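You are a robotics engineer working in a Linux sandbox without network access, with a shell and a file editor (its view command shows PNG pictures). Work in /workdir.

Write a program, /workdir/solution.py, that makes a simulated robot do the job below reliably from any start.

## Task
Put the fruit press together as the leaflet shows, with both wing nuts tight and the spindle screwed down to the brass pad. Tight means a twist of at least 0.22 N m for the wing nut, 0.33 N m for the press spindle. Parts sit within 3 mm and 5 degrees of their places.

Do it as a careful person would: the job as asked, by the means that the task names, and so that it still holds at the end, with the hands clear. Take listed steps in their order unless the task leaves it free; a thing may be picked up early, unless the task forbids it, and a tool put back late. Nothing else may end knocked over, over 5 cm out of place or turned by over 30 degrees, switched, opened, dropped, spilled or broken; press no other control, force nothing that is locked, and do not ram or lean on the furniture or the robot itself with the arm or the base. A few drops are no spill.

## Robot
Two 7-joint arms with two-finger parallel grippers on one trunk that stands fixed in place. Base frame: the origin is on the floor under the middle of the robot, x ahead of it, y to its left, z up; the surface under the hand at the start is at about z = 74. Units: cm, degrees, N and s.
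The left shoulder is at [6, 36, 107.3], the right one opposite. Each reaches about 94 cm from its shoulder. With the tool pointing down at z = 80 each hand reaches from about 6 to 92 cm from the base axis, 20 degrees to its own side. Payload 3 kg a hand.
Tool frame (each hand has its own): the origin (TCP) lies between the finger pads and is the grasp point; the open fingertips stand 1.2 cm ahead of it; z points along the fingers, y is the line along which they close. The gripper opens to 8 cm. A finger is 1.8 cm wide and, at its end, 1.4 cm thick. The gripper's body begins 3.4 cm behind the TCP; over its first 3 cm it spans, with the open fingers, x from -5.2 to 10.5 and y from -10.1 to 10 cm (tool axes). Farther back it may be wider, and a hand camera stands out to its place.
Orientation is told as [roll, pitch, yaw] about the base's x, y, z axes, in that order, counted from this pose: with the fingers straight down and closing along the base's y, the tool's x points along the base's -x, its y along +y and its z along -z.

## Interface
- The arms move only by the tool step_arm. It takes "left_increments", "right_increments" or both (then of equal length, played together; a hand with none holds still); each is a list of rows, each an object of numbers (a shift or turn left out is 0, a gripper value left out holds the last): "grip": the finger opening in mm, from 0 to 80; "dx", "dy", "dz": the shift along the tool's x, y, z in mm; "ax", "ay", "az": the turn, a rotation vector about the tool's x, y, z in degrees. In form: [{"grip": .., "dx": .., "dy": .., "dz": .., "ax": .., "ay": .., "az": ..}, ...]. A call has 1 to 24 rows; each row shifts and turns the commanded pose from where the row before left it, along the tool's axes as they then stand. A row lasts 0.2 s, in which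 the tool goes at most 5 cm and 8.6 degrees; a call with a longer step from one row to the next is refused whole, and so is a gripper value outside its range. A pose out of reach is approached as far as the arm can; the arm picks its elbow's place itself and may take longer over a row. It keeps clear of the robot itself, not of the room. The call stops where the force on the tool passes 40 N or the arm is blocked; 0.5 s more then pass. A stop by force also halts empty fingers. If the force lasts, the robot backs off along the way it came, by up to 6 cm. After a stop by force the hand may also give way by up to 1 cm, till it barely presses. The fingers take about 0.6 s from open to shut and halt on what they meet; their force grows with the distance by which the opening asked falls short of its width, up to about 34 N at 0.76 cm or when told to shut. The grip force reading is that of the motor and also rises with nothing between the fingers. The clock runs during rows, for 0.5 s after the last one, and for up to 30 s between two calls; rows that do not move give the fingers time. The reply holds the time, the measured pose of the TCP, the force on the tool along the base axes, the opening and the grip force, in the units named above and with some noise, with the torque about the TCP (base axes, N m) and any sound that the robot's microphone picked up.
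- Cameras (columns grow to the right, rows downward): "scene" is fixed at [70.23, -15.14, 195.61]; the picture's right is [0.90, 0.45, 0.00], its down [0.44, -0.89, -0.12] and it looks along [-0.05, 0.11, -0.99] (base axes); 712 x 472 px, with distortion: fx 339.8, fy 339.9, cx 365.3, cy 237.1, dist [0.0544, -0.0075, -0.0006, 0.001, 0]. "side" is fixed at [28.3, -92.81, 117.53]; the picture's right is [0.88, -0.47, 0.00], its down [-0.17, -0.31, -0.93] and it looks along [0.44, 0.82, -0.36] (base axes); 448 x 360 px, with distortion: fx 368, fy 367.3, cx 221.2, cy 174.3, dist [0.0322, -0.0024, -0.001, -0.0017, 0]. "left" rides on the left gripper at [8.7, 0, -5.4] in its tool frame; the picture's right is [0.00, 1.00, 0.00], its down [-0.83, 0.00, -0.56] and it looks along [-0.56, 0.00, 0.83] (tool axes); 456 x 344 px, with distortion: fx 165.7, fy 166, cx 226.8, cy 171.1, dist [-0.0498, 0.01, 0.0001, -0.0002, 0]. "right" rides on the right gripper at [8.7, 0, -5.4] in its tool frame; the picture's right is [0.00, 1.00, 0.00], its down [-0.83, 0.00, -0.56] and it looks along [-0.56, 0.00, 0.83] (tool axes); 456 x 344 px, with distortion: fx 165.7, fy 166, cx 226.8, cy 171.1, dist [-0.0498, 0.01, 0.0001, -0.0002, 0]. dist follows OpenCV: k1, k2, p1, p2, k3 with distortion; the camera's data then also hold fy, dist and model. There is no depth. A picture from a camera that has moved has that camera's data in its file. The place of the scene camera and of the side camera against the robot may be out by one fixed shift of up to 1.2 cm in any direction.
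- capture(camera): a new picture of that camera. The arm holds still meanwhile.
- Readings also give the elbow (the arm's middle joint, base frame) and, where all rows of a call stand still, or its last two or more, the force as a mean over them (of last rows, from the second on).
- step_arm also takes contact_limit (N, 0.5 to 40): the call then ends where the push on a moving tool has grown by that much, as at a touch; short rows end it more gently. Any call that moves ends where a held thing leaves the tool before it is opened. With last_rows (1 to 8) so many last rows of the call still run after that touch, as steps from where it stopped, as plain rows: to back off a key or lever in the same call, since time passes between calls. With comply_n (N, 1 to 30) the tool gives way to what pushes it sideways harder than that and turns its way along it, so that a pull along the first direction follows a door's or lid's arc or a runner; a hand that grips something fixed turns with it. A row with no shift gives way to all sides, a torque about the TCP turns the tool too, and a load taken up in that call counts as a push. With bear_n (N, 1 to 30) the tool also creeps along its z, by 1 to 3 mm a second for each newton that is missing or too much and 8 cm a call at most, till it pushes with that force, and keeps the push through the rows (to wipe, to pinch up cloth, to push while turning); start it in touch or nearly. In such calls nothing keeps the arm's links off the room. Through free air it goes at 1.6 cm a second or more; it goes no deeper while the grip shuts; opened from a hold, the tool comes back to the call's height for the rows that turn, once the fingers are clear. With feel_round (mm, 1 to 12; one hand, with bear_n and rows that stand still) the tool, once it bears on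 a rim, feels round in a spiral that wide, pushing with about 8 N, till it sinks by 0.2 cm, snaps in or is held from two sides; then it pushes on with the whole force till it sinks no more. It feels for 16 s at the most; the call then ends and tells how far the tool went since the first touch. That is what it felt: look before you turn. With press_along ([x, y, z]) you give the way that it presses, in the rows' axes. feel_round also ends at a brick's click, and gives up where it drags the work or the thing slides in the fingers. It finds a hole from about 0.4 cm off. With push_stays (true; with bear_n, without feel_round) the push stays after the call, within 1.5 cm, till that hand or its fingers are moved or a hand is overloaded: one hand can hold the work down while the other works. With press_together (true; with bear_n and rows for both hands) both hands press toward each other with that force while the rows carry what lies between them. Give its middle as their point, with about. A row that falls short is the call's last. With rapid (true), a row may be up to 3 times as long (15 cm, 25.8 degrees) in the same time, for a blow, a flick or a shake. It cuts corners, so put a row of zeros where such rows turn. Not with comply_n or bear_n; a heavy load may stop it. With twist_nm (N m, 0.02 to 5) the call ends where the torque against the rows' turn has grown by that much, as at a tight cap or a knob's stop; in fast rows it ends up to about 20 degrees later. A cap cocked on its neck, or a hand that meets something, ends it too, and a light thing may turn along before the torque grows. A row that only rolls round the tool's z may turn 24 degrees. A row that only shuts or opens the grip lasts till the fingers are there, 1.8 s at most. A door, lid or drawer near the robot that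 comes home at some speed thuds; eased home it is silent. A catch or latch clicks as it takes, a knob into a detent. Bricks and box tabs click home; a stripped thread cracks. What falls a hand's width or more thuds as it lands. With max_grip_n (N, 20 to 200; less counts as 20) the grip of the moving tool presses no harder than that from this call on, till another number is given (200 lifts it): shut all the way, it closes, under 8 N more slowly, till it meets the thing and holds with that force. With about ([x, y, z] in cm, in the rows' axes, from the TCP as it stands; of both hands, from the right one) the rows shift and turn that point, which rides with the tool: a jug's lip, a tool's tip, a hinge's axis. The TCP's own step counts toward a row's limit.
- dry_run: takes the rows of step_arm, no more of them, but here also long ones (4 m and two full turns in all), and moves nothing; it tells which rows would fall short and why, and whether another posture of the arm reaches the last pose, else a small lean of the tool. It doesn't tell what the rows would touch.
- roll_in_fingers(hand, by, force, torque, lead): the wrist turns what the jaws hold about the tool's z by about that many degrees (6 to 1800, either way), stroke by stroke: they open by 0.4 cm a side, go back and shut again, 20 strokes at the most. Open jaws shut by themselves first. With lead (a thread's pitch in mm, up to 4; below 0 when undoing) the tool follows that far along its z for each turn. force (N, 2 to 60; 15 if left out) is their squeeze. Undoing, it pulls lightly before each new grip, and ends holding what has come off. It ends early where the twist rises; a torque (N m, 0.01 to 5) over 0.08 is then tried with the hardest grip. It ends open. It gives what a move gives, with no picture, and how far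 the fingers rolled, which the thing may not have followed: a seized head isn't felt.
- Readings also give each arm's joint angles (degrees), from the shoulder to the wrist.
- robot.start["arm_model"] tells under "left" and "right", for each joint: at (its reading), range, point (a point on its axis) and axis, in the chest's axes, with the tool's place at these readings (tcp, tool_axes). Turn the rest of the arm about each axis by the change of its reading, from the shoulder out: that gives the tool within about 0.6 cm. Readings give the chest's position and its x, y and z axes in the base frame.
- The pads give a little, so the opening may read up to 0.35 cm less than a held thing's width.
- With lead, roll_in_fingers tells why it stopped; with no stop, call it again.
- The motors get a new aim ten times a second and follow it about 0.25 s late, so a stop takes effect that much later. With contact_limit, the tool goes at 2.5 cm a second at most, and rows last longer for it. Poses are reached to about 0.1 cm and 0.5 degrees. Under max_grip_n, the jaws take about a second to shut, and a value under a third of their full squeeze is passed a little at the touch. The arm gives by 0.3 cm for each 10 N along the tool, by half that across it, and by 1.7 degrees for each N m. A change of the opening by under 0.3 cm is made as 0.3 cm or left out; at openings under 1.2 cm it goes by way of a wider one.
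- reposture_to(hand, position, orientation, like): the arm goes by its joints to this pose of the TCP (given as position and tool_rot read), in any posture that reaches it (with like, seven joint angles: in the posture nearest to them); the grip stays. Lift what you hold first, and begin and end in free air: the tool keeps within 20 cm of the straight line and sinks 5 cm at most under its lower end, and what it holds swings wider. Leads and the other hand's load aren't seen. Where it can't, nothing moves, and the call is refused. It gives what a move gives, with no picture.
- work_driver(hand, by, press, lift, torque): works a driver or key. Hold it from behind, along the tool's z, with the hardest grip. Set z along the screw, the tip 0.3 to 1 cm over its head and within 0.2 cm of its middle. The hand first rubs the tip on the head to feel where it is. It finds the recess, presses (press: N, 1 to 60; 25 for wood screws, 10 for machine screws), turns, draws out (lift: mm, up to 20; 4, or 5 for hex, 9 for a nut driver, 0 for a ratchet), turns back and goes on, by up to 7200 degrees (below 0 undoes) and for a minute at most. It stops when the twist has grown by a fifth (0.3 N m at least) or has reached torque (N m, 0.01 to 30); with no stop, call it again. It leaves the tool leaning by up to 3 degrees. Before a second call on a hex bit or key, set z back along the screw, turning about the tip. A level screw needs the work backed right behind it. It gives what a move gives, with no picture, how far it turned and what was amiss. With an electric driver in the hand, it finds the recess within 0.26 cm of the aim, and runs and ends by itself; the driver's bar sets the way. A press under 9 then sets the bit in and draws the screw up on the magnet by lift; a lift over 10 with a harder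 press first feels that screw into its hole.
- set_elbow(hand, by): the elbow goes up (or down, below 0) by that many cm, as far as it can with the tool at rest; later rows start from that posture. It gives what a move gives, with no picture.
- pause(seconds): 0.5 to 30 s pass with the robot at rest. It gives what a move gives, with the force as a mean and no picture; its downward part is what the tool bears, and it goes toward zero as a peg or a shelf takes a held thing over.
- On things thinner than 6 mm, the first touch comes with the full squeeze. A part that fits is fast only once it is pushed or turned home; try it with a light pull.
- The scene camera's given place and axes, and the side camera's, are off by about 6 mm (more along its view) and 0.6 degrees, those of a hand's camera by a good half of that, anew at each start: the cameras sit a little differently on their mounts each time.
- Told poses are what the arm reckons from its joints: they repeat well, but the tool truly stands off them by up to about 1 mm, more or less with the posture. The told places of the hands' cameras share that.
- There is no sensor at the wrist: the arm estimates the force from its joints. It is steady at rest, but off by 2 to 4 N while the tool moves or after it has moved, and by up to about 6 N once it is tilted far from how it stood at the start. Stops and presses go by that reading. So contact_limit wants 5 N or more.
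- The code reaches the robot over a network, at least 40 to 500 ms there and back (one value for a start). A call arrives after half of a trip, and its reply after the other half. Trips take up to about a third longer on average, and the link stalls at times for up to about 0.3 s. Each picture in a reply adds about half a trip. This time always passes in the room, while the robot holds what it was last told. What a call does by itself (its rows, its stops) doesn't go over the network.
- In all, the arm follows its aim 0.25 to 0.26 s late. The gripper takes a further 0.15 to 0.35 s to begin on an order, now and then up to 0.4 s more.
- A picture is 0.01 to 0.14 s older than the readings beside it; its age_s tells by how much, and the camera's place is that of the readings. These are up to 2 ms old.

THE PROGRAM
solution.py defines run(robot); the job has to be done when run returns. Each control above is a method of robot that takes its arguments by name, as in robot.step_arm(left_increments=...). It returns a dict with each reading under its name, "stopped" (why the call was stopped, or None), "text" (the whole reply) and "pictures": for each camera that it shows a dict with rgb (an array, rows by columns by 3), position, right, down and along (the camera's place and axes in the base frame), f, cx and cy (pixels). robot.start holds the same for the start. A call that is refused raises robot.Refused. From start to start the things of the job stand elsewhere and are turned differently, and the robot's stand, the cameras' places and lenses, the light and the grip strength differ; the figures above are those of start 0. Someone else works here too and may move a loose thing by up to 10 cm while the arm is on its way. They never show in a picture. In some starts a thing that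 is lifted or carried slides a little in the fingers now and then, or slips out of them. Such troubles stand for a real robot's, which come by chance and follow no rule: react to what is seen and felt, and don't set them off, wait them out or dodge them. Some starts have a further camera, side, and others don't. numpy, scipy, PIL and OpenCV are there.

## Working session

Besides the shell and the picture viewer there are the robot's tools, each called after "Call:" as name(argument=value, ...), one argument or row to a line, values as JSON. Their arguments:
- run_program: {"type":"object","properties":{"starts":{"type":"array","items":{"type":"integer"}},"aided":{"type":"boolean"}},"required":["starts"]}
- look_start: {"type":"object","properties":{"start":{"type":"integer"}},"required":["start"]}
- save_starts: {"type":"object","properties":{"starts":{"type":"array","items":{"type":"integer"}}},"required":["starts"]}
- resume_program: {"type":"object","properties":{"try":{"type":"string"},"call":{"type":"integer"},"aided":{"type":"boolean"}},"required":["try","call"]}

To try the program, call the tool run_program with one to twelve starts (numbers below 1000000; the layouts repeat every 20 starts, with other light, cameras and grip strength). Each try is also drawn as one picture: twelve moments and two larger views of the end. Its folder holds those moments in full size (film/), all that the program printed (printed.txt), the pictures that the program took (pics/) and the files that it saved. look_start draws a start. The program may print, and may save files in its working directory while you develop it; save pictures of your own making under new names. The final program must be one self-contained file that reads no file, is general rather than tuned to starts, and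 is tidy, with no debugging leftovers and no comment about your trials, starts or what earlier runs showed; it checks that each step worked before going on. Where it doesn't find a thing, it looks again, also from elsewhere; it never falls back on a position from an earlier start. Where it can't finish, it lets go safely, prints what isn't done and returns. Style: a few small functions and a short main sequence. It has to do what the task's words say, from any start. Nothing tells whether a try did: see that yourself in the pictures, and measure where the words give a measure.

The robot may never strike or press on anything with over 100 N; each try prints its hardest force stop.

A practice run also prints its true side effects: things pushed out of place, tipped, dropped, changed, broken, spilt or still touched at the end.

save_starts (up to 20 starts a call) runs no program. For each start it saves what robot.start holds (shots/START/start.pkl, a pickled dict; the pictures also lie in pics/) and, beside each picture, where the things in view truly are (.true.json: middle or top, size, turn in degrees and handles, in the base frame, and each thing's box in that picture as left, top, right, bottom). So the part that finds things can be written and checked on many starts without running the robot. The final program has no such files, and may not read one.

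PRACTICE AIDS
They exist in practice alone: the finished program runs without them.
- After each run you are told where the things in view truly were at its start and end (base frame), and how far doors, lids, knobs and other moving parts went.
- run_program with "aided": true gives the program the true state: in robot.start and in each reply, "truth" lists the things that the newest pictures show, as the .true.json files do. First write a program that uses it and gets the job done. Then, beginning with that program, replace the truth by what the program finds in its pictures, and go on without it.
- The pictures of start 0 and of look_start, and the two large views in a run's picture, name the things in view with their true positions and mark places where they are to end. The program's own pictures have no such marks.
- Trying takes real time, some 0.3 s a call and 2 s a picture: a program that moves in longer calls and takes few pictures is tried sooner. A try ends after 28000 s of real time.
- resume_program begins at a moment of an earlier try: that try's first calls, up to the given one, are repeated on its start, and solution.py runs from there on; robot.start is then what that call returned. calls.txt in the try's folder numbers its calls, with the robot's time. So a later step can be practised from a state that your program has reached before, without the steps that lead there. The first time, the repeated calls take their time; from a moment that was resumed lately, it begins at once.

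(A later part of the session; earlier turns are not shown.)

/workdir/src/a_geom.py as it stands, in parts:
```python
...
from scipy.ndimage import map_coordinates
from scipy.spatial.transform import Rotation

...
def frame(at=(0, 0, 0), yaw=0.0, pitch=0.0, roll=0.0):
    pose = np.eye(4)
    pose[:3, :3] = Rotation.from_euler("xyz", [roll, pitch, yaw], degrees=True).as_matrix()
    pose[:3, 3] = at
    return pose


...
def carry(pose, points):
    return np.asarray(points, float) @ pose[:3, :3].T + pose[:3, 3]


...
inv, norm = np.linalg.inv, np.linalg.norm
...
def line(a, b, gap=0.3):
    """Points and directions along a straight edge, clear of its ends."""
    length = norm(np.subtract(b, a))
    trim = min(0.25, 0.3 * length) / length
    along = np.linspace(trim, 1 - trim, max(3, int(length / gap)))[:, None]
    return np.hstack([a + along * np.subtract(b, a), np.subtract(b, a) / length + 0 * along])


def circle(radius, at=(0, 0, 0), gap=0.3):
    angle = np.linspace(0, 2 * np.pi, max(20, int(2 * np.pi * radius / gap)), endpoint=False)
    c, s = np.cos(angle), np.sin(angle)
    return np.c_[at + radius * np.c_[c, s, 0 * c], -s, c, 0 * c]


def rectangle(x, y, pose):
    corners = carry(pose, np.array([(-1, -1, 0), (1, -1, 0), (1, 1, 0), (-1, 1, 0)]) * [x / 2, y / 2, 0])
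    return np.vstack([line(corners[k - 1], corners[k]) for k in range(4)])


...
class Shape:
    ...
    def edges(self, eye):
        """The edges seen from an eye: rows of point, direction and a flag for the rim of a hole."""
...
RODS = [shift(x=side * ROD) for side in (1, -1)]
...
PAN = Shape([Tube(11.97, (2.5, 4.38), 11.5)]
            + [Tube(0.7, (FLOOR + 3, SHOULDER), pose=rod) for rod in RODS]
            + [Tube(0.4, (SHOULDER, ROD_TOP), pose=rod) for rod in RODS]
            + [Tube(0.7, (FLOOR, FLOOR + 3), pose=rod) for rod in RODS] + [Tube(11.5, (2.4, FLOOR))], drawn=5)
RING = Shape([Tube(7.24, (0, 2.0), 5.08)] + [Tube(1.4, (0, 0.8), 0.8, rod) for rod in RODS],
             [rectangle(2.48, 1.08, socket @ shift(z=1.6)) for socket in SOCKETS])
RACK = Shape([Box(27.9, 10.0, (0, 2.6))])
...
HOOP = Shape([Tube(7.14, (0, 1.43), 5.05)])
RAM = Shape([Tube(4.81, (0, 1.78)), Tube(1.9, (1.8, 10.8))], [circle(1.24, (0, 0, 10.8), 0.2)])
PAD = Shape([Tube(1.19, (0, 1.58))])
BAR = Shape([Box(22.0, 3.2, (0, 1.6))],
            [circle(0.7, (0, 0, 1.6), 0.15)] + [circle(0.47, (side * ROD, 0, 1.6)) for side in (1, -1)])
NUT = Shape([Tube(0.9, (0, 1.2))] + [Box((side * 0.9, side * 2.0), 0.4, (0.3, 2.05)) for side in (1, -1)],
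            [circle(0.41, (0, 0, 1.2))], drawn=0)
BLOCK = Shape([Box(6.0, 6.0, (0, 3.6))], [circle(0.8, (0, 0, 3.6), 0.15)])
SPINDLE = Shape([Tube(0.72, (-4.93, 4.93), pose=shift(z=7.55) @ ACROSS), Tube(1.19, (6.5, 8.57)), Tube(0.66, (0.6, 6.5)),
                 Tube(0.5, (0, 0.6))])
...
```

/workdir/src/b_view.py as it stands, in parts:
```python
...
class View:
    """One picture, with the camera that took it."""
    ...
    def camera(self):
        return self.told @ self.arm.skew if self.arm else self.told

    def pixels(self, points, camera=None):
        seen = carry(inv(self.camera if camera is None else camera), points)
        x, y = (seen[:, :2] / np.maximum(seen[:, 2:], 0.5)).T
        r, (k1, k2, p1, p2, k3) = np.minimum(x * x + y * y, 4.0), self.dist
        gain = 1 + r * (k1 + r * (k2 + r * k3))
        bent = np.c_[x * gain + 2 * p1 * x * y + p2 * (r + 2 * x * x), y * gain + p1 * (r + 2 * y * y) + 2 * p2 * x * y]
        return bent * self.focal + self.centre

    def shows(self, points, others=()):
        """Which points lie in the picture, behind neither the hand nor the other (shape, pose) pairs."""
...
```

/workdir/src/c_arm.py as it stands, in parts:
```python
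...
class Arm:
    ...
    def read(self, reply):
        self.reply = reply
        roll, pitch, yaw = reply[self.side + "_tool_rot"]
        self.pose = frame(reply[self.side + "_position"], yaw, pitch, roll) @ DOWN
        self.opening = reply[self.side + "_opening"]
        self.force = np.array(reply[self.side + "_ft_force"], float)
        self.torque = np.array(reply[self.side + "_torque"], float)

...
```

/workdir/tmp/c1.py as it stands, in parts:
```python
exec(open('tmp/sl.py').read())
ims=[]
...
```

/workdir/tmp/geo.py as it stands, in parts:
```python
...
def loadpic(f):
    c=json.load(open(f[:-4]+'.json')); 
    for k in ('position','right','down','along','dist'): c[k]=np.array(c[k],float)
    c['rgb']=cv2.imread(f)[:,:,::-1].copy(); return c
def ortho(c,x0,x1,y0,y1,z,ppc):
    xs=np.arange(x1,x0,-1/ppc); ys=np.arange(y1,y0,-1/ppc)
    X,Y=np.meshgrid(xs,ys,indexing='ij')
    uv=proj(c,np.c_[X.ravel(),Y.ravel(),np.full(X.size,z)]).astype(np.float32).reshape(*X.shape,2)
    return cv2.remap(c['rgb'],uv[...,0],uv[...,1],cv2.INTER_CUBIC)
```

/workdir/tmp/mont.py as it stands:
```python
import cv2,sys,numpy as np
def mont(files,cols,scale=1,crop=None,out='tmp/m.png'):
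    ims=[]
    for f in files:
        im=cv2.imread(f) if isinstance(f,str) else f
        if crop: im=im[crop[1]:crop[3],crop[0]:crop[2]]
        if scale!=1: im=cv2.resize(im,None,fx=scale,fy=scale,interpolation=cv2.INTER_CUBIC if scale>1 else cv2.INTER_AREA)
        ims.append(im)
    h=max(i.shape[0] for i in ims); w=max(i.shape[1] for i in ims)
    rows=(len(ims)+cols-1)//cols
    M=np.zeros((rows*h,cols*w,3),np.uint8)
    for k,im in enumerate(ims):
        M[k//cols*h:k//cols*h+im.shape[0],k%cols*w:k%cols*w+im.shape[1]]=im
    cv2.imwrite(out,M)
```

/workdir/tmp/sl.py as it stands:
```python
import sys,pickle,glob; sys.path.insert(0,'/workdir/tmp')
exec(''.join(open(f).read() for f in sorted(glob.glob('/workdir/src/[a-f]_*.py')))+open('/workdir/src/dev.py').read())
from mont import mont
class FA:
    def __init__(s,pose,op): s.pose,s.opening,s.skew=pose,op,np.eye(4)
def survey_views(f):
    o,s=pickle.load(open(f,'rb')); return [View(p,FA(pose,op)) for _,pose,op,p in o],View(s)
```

View /workdir/tmp/a.png

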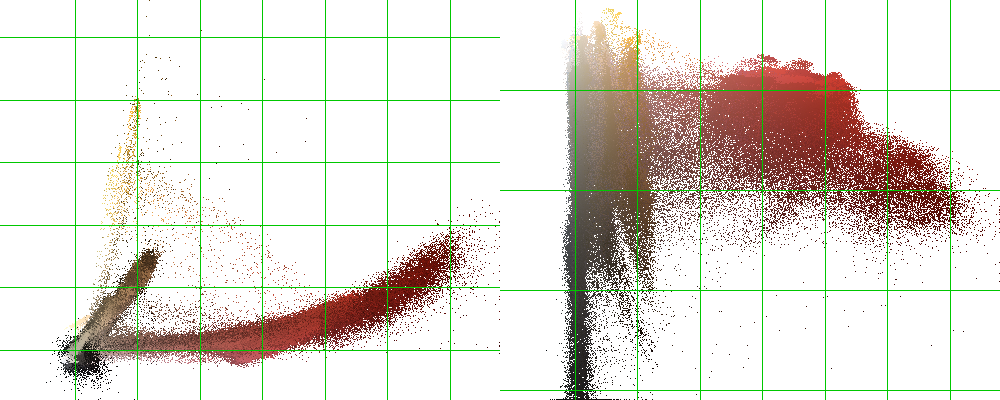

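```bash
cd /workdir && cat > src/b_wplan.py <<'E'


# ---------------------------------------------------------------- finding things by their colours

CELL = 1 / 3


def ramp(value, low, high):
    return np.clip((value - low) / (high - low), 0, 1)


def table_colour(view):
    grid = np.mgrid[25:105:1.5, -65:65:1.5, TABLE:TABLE + 1].reshape(3, -1).T
    u, v = view.pixels(grid[view.shows(grid)]).astype(int).T
    colours = np.vstack([view.soft[v, u], view.soft[-8, ::40]])
    grey = colours[(np.ptp(colours, axis=1) < 0.2 * colours.max(1)) & (colours.max(1) > 90)]
    return np.median(grey if len(grey) else colours, axis=0)


def tones(rgb, table):
    """How much each cell looks like each of the materials."""
    r, g, b = np.moveaxis(np.log((rgb + 8) / (table + 8)), -1, 0).astype(np.float32)
    red, brass = ramp(r - 2 * g + b, 0.2, 0.45), ramp(g - b - 1.6 * (r - g), 0.1, 0.28)
    wood = ramp(g - b, 0.05, 0.12) * ramp(r - g, 0.03, 0.08) * (1 - red) * (1 - brass)
    tinted = np.maximum(np.maximum(red, brass), wood)
    around = cv2.medianBlur(np.clip(160 + 100 * g, 0, 255).astype(np.uint8), 19) / 100 - 1.6
    return dict(red=red, brass=brass, wood=wood, tinted=tinted, dark=ramp(-r, 0.35, 0.65) * (1 - ramp(r - g, 0.12, 0.25)),
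                steel=ramp(abs(g - around), 0.05, 0.25) * (1 - tinted))


class Plan:
    """What several views show of a stretch of the table, as seen from straight above at any height."""

    def __init__(self, views, middle, half):
        self.views, self.layers = [(view, table_colour(view)) for view in views], {}
        self.corner = np.subtract(middle[:2], half)
        self.count = (2 * np.broadcast_to(half, 2)).astype(int)

    def layer(self, z):
        if z not in self.layers:
            grid = np.mgrid[:self.count[0], :self.count[1], :1].reshape(3, -1).T + np.r_[self.corner + CELL, TABLE + z]
            sums, total = {}, 1e-6
            for view, table in self.views:
                way = view.camera[:3, 3] - grid
                weight = view.shows(grid) * np.maximum(way[:, 2], 0) ** 2 / norm(way, axis=1) ** 4 * 1e3
                maps = np.c_[view.pixels(grid), weight].reshape(*self.count, 3).astype(np.float32)
                maps[..., 2] = cv2.erode(maps[..., 2], np.ones((2, 2)))
                u, v, weight = cv2.split(cv2.resize(maps, None, fx=3, fy=3))
                for name, tone in tones(cv2.remap(view.soft, u, v, cv2.INTER_LINEAR, borderMode=cv2.BORDER_REPLICATE), table).items():
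                    sums[name] = sums.get(name, 0) + weight * tone
                total = total + weight
            self.layers[z] = {name: value / total for name, value in sums.items()}
        return self.layers[z]

    def score(self, marks, yaw):
        total = 0
        for tone, z, weight, points in marks:
            cells = np.round(carry(frame(yaw=yaw), points[:, :3])[:, :2] / CELL).astype(int)
            size = abs(cells).max()
            kernel = np.zeros((2 * size + 1,) * 2, np.float32)
            np.add.at(kernel, tuple((cells + size).T), weight / len(cells))
            total = total + cv2.filter2D(self.layer(z)[tone], -1, kernel, borderType=cv2.BORDER_CONSTANT)
        return total

    def best(self, marks, period, avoid=()):
        """The place on the table where the marks fit best, away from the (point, radius) pairs, and its score."""
        yaws = np.arange(0, max(period, 1), 5.0)
        scores = np.array([self.score(marks, yaw) for yaw in yaws])
        cells = np.moveaxis(np.indices(scores.shape[1:]), 0, -1) * CELL + self.corner
        for point, radius in avoid:
            scores[:, norm(cells - point[:2], axis=2) < radius] = -1
        k, i, j = np.unravel_index(scores.argmax(), scores.shape)
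        return frame((*cells[i, j], TABLE), yaws[k]), scores.max()


def rounds(*radii, at=(0, 0, 0)):
    return np.vstack([circle(radius, at, 0.7) for radius in radii])


def frames(*sizes):
    return np.vstack([rectangle(x, y, np.eye(4)) for x, y in sizes])


EYES = np.vstack([rounds(1.1, at=rod[:3, 3]) for rod in RODS])
MARKS = {
    "pan": [("red", 3.6, 1, rounds(3, 7, 10, 11.3)), ("red", 3.6, -1, rounds(13.2))],
    "ring": [("dark", 1.6, 0.7, rounds(5.6, 6.7)), ("dark", 0.8, 0.3, EYES), ("dark", 1.6, -1, rounds(2, 3.5, 11.8))],
    "rack": [("wood", 2.6, 1, frames((26.5, 8.6), (24, 2))), ("wood", 2.6, -0.6, frames((31, 12.5)))],
    "hoop": [("red", 1.6, 1, rounds(5.7, 6.5)), ("red", 1.6, -1, rounds(2, 4, 8.2))],
    "ram": [("wood", 1.6, 0.8, rounds(2.5, 4.2)), ("wood", 10.8, 0.2, rounds(1.5)), ("wood", 1.6, -0.8, rounds(6, 7)),
            ("dark", 3.6, -0.3, rounds(0.3))],
    "pad": [("brass", 1.6, 1, rounds(0.3, 0.7)), ("tinted", 0.8, -1, rounds(2.2, 2.8))],
    "bar": [("red", 1.6, 1, frames((21, 2.2))), ("red", 1.6, -1, frames((24, 5.4)))],
    "block": [("wood", 3.6, 0.8, frames((4.8, 4.8), (3.4, 3.4))), ("wood", 3.6, -0.2, rounds(0.3)), ("dark", 3.6, 0.2, rounds(0.3)),
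              ("wood", 1.6, -0.8, frames((9, 9)))],
    "spindle": [("dark", 1.6, 0.7, frames((0.6, 8.6))), ("steel", 0.8, 0.3, line((2, 0, 0), (7, 0, 0))),
                ("dark", 1.6, -0.7, frames((4.4, 12))), ("steel", 0.8, -0.3, line((-3, 0, 0), (-7, 0, 0)))],
    "nut": [("steel", 0.8, 0.6, rounds(0.3, 0.7)), ("steel", 1.6, 0.4, line((-2, 0, 0), (2, 0, 0))),
            ("steel", 0.8, -1, rounds(2.9, 3.4)), ("tinted", 0.8, -1, rounds(0.7, 1.8)), ("dark", 0.8, -1, rounds(2.9))],
}
E
grep -q '^TABLE' src/a_geom.py || sed -i 's/^ROD, FLOOR, SHOULDER, ROD_TOP = .*/TABLE = 74.0\n&/' src/a_geom.py
cat > tmp/d1.py <<'E'
exec(open('tmp/sl.py').read())
PER=dict(pan=0,ring=180,rack=180,hoop=0,ram=0,pad=0,bar=180,block=90,spindle=360,nut=180)
LYING=frame((7.52,0,.59),0,-84.8)
SH=dict(pan=PAN,ring=RING,rack=RACK,hoop=HOOP,ram=RAM,pad=PAD,bar=BAR,block=BLOCK,spindle=SPINDLE,nut=NUT)
ims=[]
for f in sorted(glob.glob(sys.argv[1]),key=lambda s:int(s.split('start')[1].split('/')[0])):
    V,S=survey_views(f);t=time.time()
    P=Plan(V,(64,0),(42,68));out=f.split('/')[1]
    found=[]
    for n in PER:
        p,s=P.best(MARKS[n],PER[n]);av=[(p[:3,3],5)]
        p2,s2=P.best(MARKS[n],PER[n],av);found.append((n,p))
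        out+=f' {n} {s:.2f}/{s2:.2f}'
        if n=='nut':
            p3,s3=P.best(MARKS[n],PER[n],av+[(p2[:3,3],5)]);out+=f'/{s3:.2f}';found.append((n,p2))
    print(out,'%.1fs'%(time.time()-t))
    v=V[1];im=v.rgb[:,:,::-1].astype(np.uint8).copy();im2=V[5].rgb[:,:,::-1].astype(np.uint8).copy()
    for vv,ii in((v,im),(V[5],im2)):
      for n,p in found:
        p=p@LYING if n=='spindle' else p
        e=SH[n].edges(carry(inv(p),vv.camera[:3,3]))[:,:3] if n!='nut' else line((-2,0,2),(2,0,2))[:,:3]
        for u,w in vv.pixels(carry(p,e)).round().astype(int):
            if 0<=u<456 and 0<=w<344: ii[w,u]=(0,255,0)
    ims.append(im[:300])
mont(ims,3,out='tmp/a.png')
E
python3 tmp/d1.py 'runs/008_*/survey.pkl'
```

```text
008_start0 pan 0.89/0.31 ring 0.81/0.34 rack 0.89/0.72 hoop 0.90/0.30 ram 0.81/0.64 pad 0.96/0.21 bar 0.91/0.63 block 0.70/0.70 spindle 0.84/0.75 nut 0.77/0.71/0.64 9.6s
008_start1 pan 0.87/0.32 ring 0.91/0.31 rack 0.90/0.69 hoop 0.95/0.26 ram 0.90/0.65 pad 0.92/0.16 bar 0.89/0.61 block 0.63/0.62 spindle 0.77/0.71 nut 0.70/0.69/0.58 8.9s
008_start2 pan 0.90/0.31 ring 0.98/0.33 rack 0.93/0.72 hoop 0.98/0.22 ram 0.96/0.61 pad 0.80/0.09 bar 0.91/0.62 block 0.67/0.64 spindle 0.89/0.68 nut 0.84/0.79/0.68 8.4s
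008_start3 pan 0.86/0.30 ring 0.97/0.34 rack 0.90/0.68 hoop 0.86/0.28 ram 0.87/0.64 pad 0.97/0.07 bar 0.90/0.63 block 0.66/0.64 spindle 0.95/0.74 nut 0.79/0.70/0.69 10.0s
008_start4 pan 0.84/0.31 ring 0.99/0.30 rack 0.95/0.85 hoop 0.98/0.28 ram 0.95/0.63 pad 0.93/0.08 bar 0.91/0.61 block 0.60/0.57 spindle 0.92/0.69 nut 0.81/0.79/0.70 11.1s
008_start5 pan 0.90/0.32 ring 0.90/0.33 rack 0.89/0.68 hoop 0.96/0.34 ram 0.95/0.64 pad 0.99/0.06 bar 0.90/0.62 block 0.61/0.45 spindle 0.87/0.65 nut 0.76/0.75/0.69 11.6s
008_start6 pan 0.91/0.31 ring 0.81/0.32 rack 0.89/0.72 hoop 0.85/0.24 ram 0.88/0.59 pad 0.90/0.00 bar 0.76/0.52 block 0.42/0.41 spindle 0.92/0.64 nut 0.81/0.77/0.76 12.3s
008_start7 pan 0.92/0.33 ring 0.92/0.29 rack 0.93/0.87 hoop 0.94/0.32 ram 0.92/0.70 pad 0.97/0.02 bar 0.85/0.61 block 0.57/0.53 spindle 0.82/0.68 nut 0.75/0.74/0.72 12.2s
008_start8 pan 0.91/0.30 ring 0.89/0.30 rack 0.90/0.71 hoop 0.93/0.22 ram 0.86/0.59 pad 0.88/0.00 bar 0.85/0.59 block 0.58/0.41 spindle 0.93/0.70 nut 0.92/0.76/0.75 11.7s
008_start9 pan 0.90/0.32 ring 0.98/0.36 rack 0.90/0.70 hoop 0.98/0.23 ram 0.78/0.60 pad 0.96/0.01 bar 0.92/0.63 block 0.40/0.37 spindle 0.77/0.68 nut 0.82/0.79/0.73 11.2s
008_start10 pan 0.90/0.31 ring 0.88/0.32 rack 0.87/0.71 hoop 0.93/0.27 ram 0.87/0.63 pad 0.90/0.05 bar 0.89/0.61 block 0.51/0.37 spindle 0.78/0.71 nut 0.86/0.85/0.82 9.3s
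008_start11 pan 0.91/0.32 ring 0.92/0.32 rack 0.91/0.71 hoop 0.98/0.31 ram 0.96/0.63 pad 0.96/0.28 bar 0.90/0.62 block 0.64/0.47 spindle 0.77/0.69 nut 0.97/0.66/0.66 11.1s
```

View /workdir/tmp/a.png

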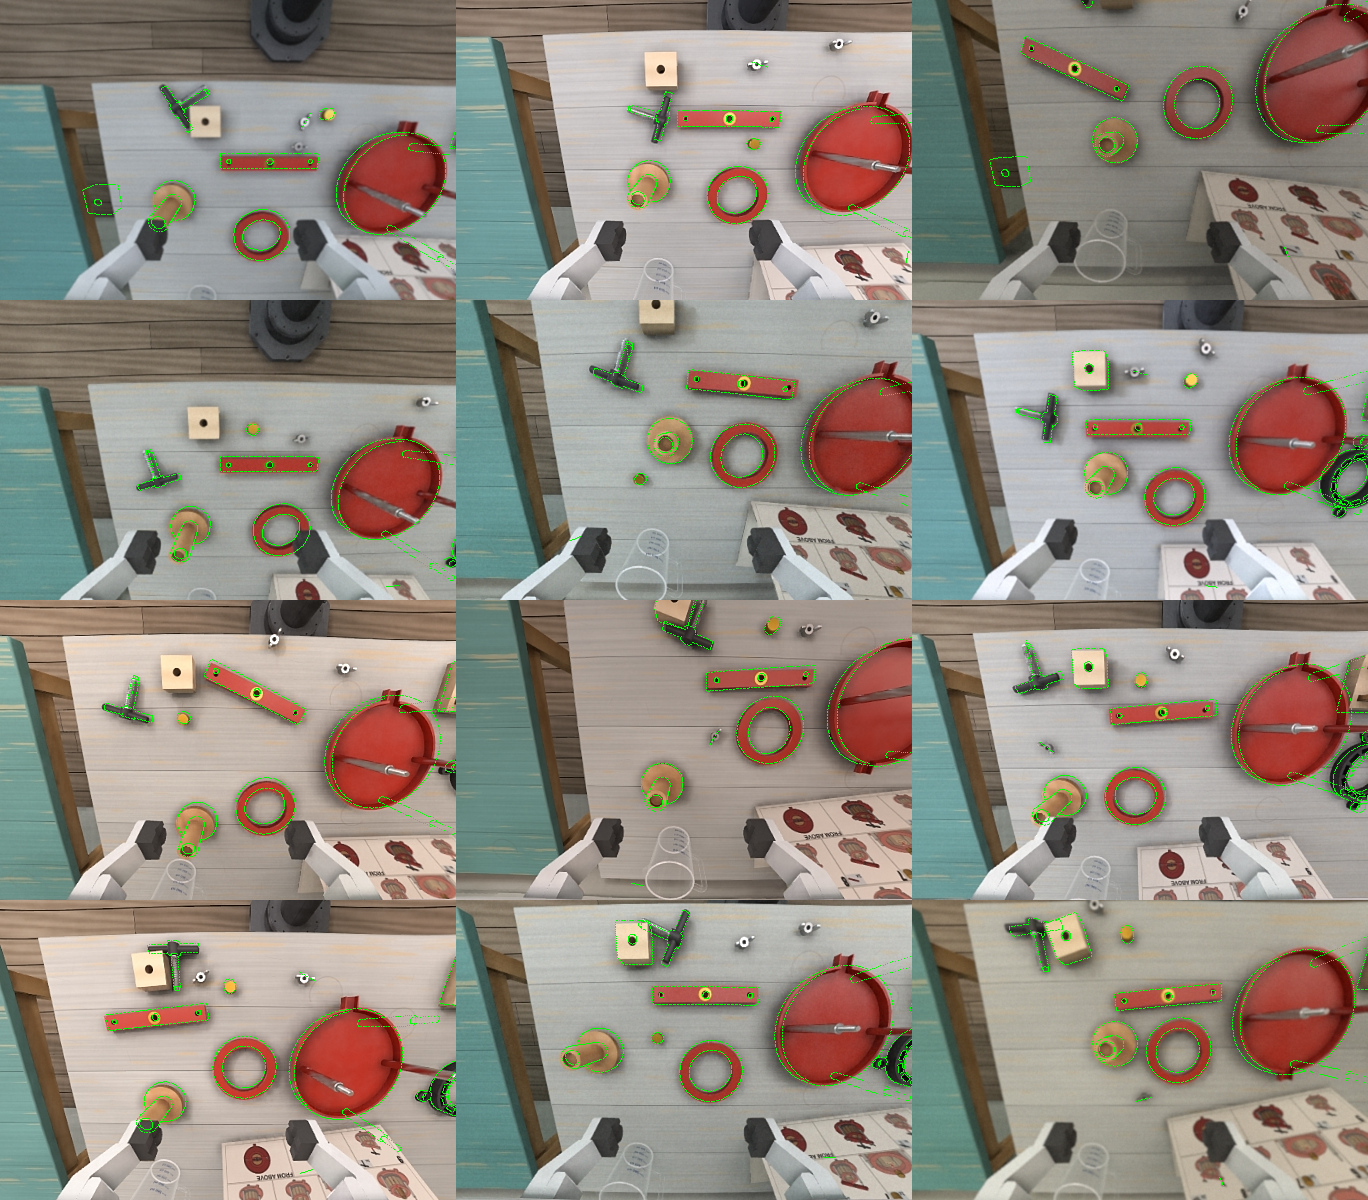

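```bash
cd /workdir && python3 - <<'E'
s=open('src/b_wplan.py').read()
a=s.index('    tinted = np.maximum');b=s.index('class Plan')
s=s[:a]+'''    tinted = np.maximum(np.maximum(red, brass), wood)
    around = cv2.medianBlur(np.clip(160 + 100 * g, 0, 255).astype(np.uint8), 19) / np.float32(100) - 1.6
    odd = ramp(abs(g - around), 0.05, 0.25)
    return dict(red=red, brass=brass, wood=wood, tinted=tinted, steel=odd * (1 - tinted),
                pale=np.maximum(wood * ramp(r, -0.2, 0), ramp(r, 0.1, 0.25) * ramp(r - b, 0.03, 0.1) * (1 - red)),
                dark=ramp(-r, 0.35, 0.65) * (1 - ramp(r - g, 0.12, 0.25)),
                bare=(1 - odd) * (1 - tinted) * (1 - ramp(abs(g + 0.05), 0.25, 0.45)) * (1 - ramp(g - r, 0.05, 0.12)))


'''+s[b:]
a=s.index('    "block":');b=s.index('    "spindle"')
s=s[:a]+'''    "block": [("pale", 3.6, 0.7, frames((4.8, 4.8), (3.4, 3.4))), ("pale", 3.6, -0.4, rounds(0.3)), ("bare", 1.6, 0.3, frames((9, 9))),
              ("pale", 3.6, -0.3, frames((7.6, 7.6))), ("bare", 3.6, -0.4, rounds(0.3))],
'''+s[b:]
a=s.index('    "nut":')
s=s[:a]+'''    "nut": [("steel", 0.8, 0.4, rounds(0.3, 0.7)), ("steel", 1.6, 0.2, line((-2, 0, 0), (2, 0, 0))), ("bare", 0.8, 0.4, rounds(2.7, 3.3)),
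            ("tinted", 0.8, -1, rounds(0.7, 1.6)), ("steel", 0.8, -0.6, rounds(2.7, 3.3)), ("dark", 0.8, -0.6, rounds(2.7))],
}
'''
open('src/b_wplan.py','w').write(s)
E
python3 - <<'E'
s=open('/workdir/tmp/d1.py').read()
s=s.replace("for n in PER:","for n in ('block','nut'):").replace("found.append((n,p))","found.append((n,p));out+=' '+str(p[:2,3].round())").replace("found.append((n,p2))","found.append((n,p2));out+=str(p2[:2,3].round())+str(p3[:2,3].round())")
open('/workdir/tmp/d2.py','w').write(s)
E
python3 tmp/d2.py 'runs/008_*/survey.pkl'
```

```text
008_start0 [ 60. -40.] block 0.87/0.56 [ 60. -19.] nut 0.85/0.78/0.74[94. 29.][102.  26.] 3.3s
008_start1 [ 50. -40.] block 0.88/0.59 [ 49. -21.] nut 0.80/0.74/0.68[95. 26.][ 64. -42.] 3.4s
008_start2 [ 35. -40.] block 0.81/0.49 [ 33. -32.] nut 0.87/0.78/0.77[ 40. -16.][93.  4.] 3.4s
008_start3 [ 61. -41.] block 0.90/0.57 [ 68. -53.] nut 0.81/0.75/0.74[56.  7.][ 64. -19.] 3.4s
008_start4 [ 40. -41.] block 0.83/0.55 [36.  6.] nut 0.79/0.79/0.79[ 46. -47.][41.  0.] 2.6s
008_start5 [ 50. -45.] block 0.92/0.51 [ 51. -36.] nut 0.80/0.75/0.73[ 46. -22.][ 58. -61.] 2.7s
008_start6 [ 51. -46.] block 0.89/0.51 [ 53. -55.] nut 0.79/0.78/0.76[ 49. -11.][91. 28.] 3.7s
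008_start7 [ 38. -38.] block 0.85/0.61 [ 63. -30.] nut 0.82/0.80/0.75[ 42. -11.][78. 25.] 3.7s
008_start8 [ 50. -46.] block 0.89/0.52 [ 65. -56.] nut 0.93/0.83/0.80[ 47. -29.][ 46. -58.] 3.7s
008_start9 [ 50. -51.] block 0.80/0.59 [ 51. -21.] nut 0.88/0.82/0.78[96. 12.][ 98. -15.] 3.7s
008_start10 [ 45. -45.] block 0.86/0.49 [ 45. -23.] nut 0.79/0.74/0.74[95.  4.][83. 24.] 3.7s
008_start11 [ 45. -49.] block 0.84/0.51 [ 77. -35.] nut 0.97/0.73/0.73[87. 13.][ 85. -30.] 3.6s
```

```bash
cd /workdir && cat > tmp/n1.py <<'E'
exec(open('tmp/sl.py').read())
import geo
ims=[]
for f in sorted(glob.glob('runs/00[234]_start16/pics/*right*.png')):
    c=geo.loadpic(f);v=View(c)
    for P in ((34.44,-19.35,75),(34.4,3.1,75)):
        d=norm(v.camera[:3,3]-P);u,w=v.pixels([P])[0]
        if d<26 and 30<u<426 and 30<w<270:
            h=int(3*166/d);im=c['rgb'][max(0,int(w)-h):int(w)+h,max(0,int(u)-h):int(u)+h,::-1]
            im=cv2.resize(im,(200,200),interpolation=cv2.INTER_CUBIC);cv2.putText(im,'%d %d'%(d,np.degrees(np.arccos((v.camera[2,3]-75)/d))),(2,14),0,.5,(0,0,255));ims.append(im)
print(len(ims));mont(ims[:14],7,out='tmp/a.png')
E
python3 tmp/n1.py
```

```text
12
```

View /workdir/tmp/a.png

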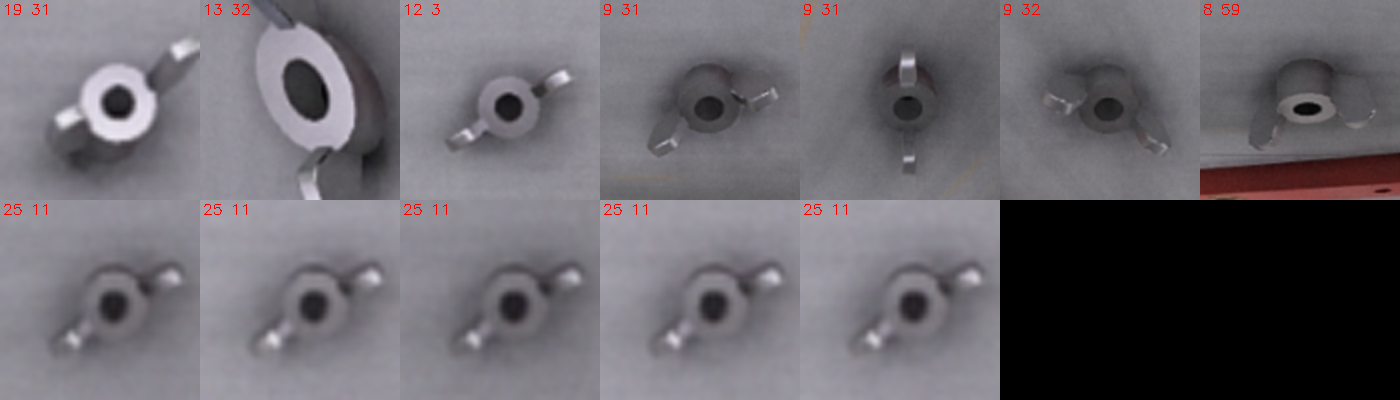

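```bash
cd /workdir && python3 - <<'E'
s=open('src/b_wplan.py').read()
s=s.replace('''                dark=ramp(-r''','''                hole=ramp(cv2.morphologyEx(g, cv2.MORPH_BLACKHAT, np.ones((4, 4))), 0.05, 0.5),
                dark=ramp(-r''').replace('np.ones((4, 4))','cv2.getStructuringElement(cv2.MORPH_ELLIPSE, (5, 5))')
a=s.index('    "nut":')
s=s[:a]+'''    "nut": [("steel", 1.2, 0.3, rounds(0.7)), ("steel", 1.6, 0.2, line((-2, 0, 0), (2, 0, 0))), ("hole", 1.2, 0.4, rounds(0.1)),
            ("hole", 1.2, -0.4, rounds(0.8)), ("bare", 1.2, 0.3, rounds(2.7, 3.3)), ("tinted", 1.2, -1, rounds(0.7, 1.6)),
            ("steel", 1.2, -0.6, rounds(2.7, 3.3)), ("dark", 1.2, -0.6, rounds(2.7))],
}
'''
s=s.replace('''        for point, radius in avoid:
            scores[:, norm(cells - point[:2], axis=2) < radius] = -1
''','''        if len(avoid):
            scores[:, cKDTree(np.array(avoid)[:, :2]).query(cells, distance_upper_bound=2)[0] < 1.2] = -1
''').replace("away from the (point, radius) pairs","clear of the points to avoid")
open('src/b_wplan.py','w').write(s)
s=open('src/a_geom.py').read()
s=s.replace("from scipy.spatial.transform","from scipy.spatial import cKDTree\nfrom scipy.spatial.transform")
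open('src/a_geom.py','w').write(s)
E
cat > tmp/d2.py <<'E'
exec(open('tmp/sl.py').read())
PER=dict(pan=0,ring=180,rack=180,hoop=0,ram=0,pad=0,bar=180,block=90,spindle=360)
LYING=frame((7.52,0,.59),0,-84.8)
SH=dict(pan=PAN,ring=RING,rack=RACK,hoop=HOOP,ram=RAM,pad=PAD,bar=BAR,block=BLOCK,spindle=SPINDLE,nut=NUT)
rows=[]
for f in sorted(glob.glob(sys.argv[1]),key=lambda s:int(s.split('start')[1].split('/')[0])):
    V,S=survey_views(f);P=Plan(V,(64,0),(42,68));av=[];ims=[]
    for n in PER:
        p,s=P.best(MARKS[n],PER[n],av if n in('block',) else ());p=p@LYING if n=='spindle' else p
        av+=list(carry(p,SH[n].skin))
    for k in range(5):
        p,s=P.best(MARKS['nut'],180,av);av+=list(carry(p,rounds(.5,1.5,2.5)[:,:3]));c=p[:3,3]+[0,0,1.2]
        vs=[v for v in V if v.shows(c[None])[0]] or V
        v=min(vs,key=lambda v:norm(v.camera[:3,3]-c));u,w=v.pixels([c])[0]
        im=cv2.resize(cv2.getRectSubPix(v.rgb[:,:,::-1].astype(np.uint8).copy(),(36,36),(float(u),float(w))),(90,90))
        cv2.putText(im,'%.2f'%s,(2,12),0,.45,(0,0,255));rows.append(im)
mont(rows,15,out='tmp/a.png')
E
python3 tmp/d2.py 'runs/008_*/survey.pkl'
```

```text
(no output)
```

View /workdir/tmp/a.png

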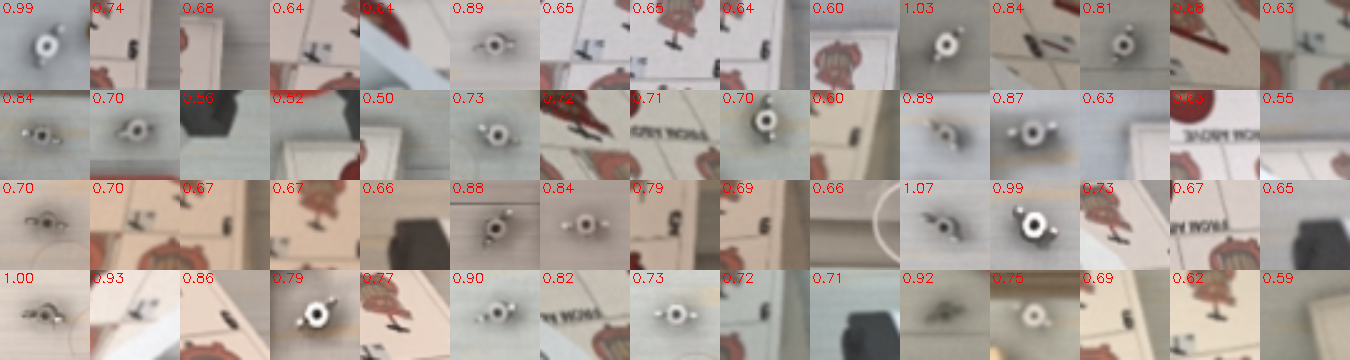

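```bash
cd /workdir && cat > tmp/d3.py <<'E'
exec(open('tmp/sl.py').read())
import geo
ims=[]
for i in (0,2,4,7,9,11):
    o,s=pickle.load(open(f'runs/008_start{i}/survey.pkl','rb'))
    ims.append(geo.ortho(s,55,125,-65,45,79,4)[:,:,::-1].copy())
mont(ims,3,out='tmp/a.png')
E
python3 tmp/d3.py
```

```text
(no output)
```

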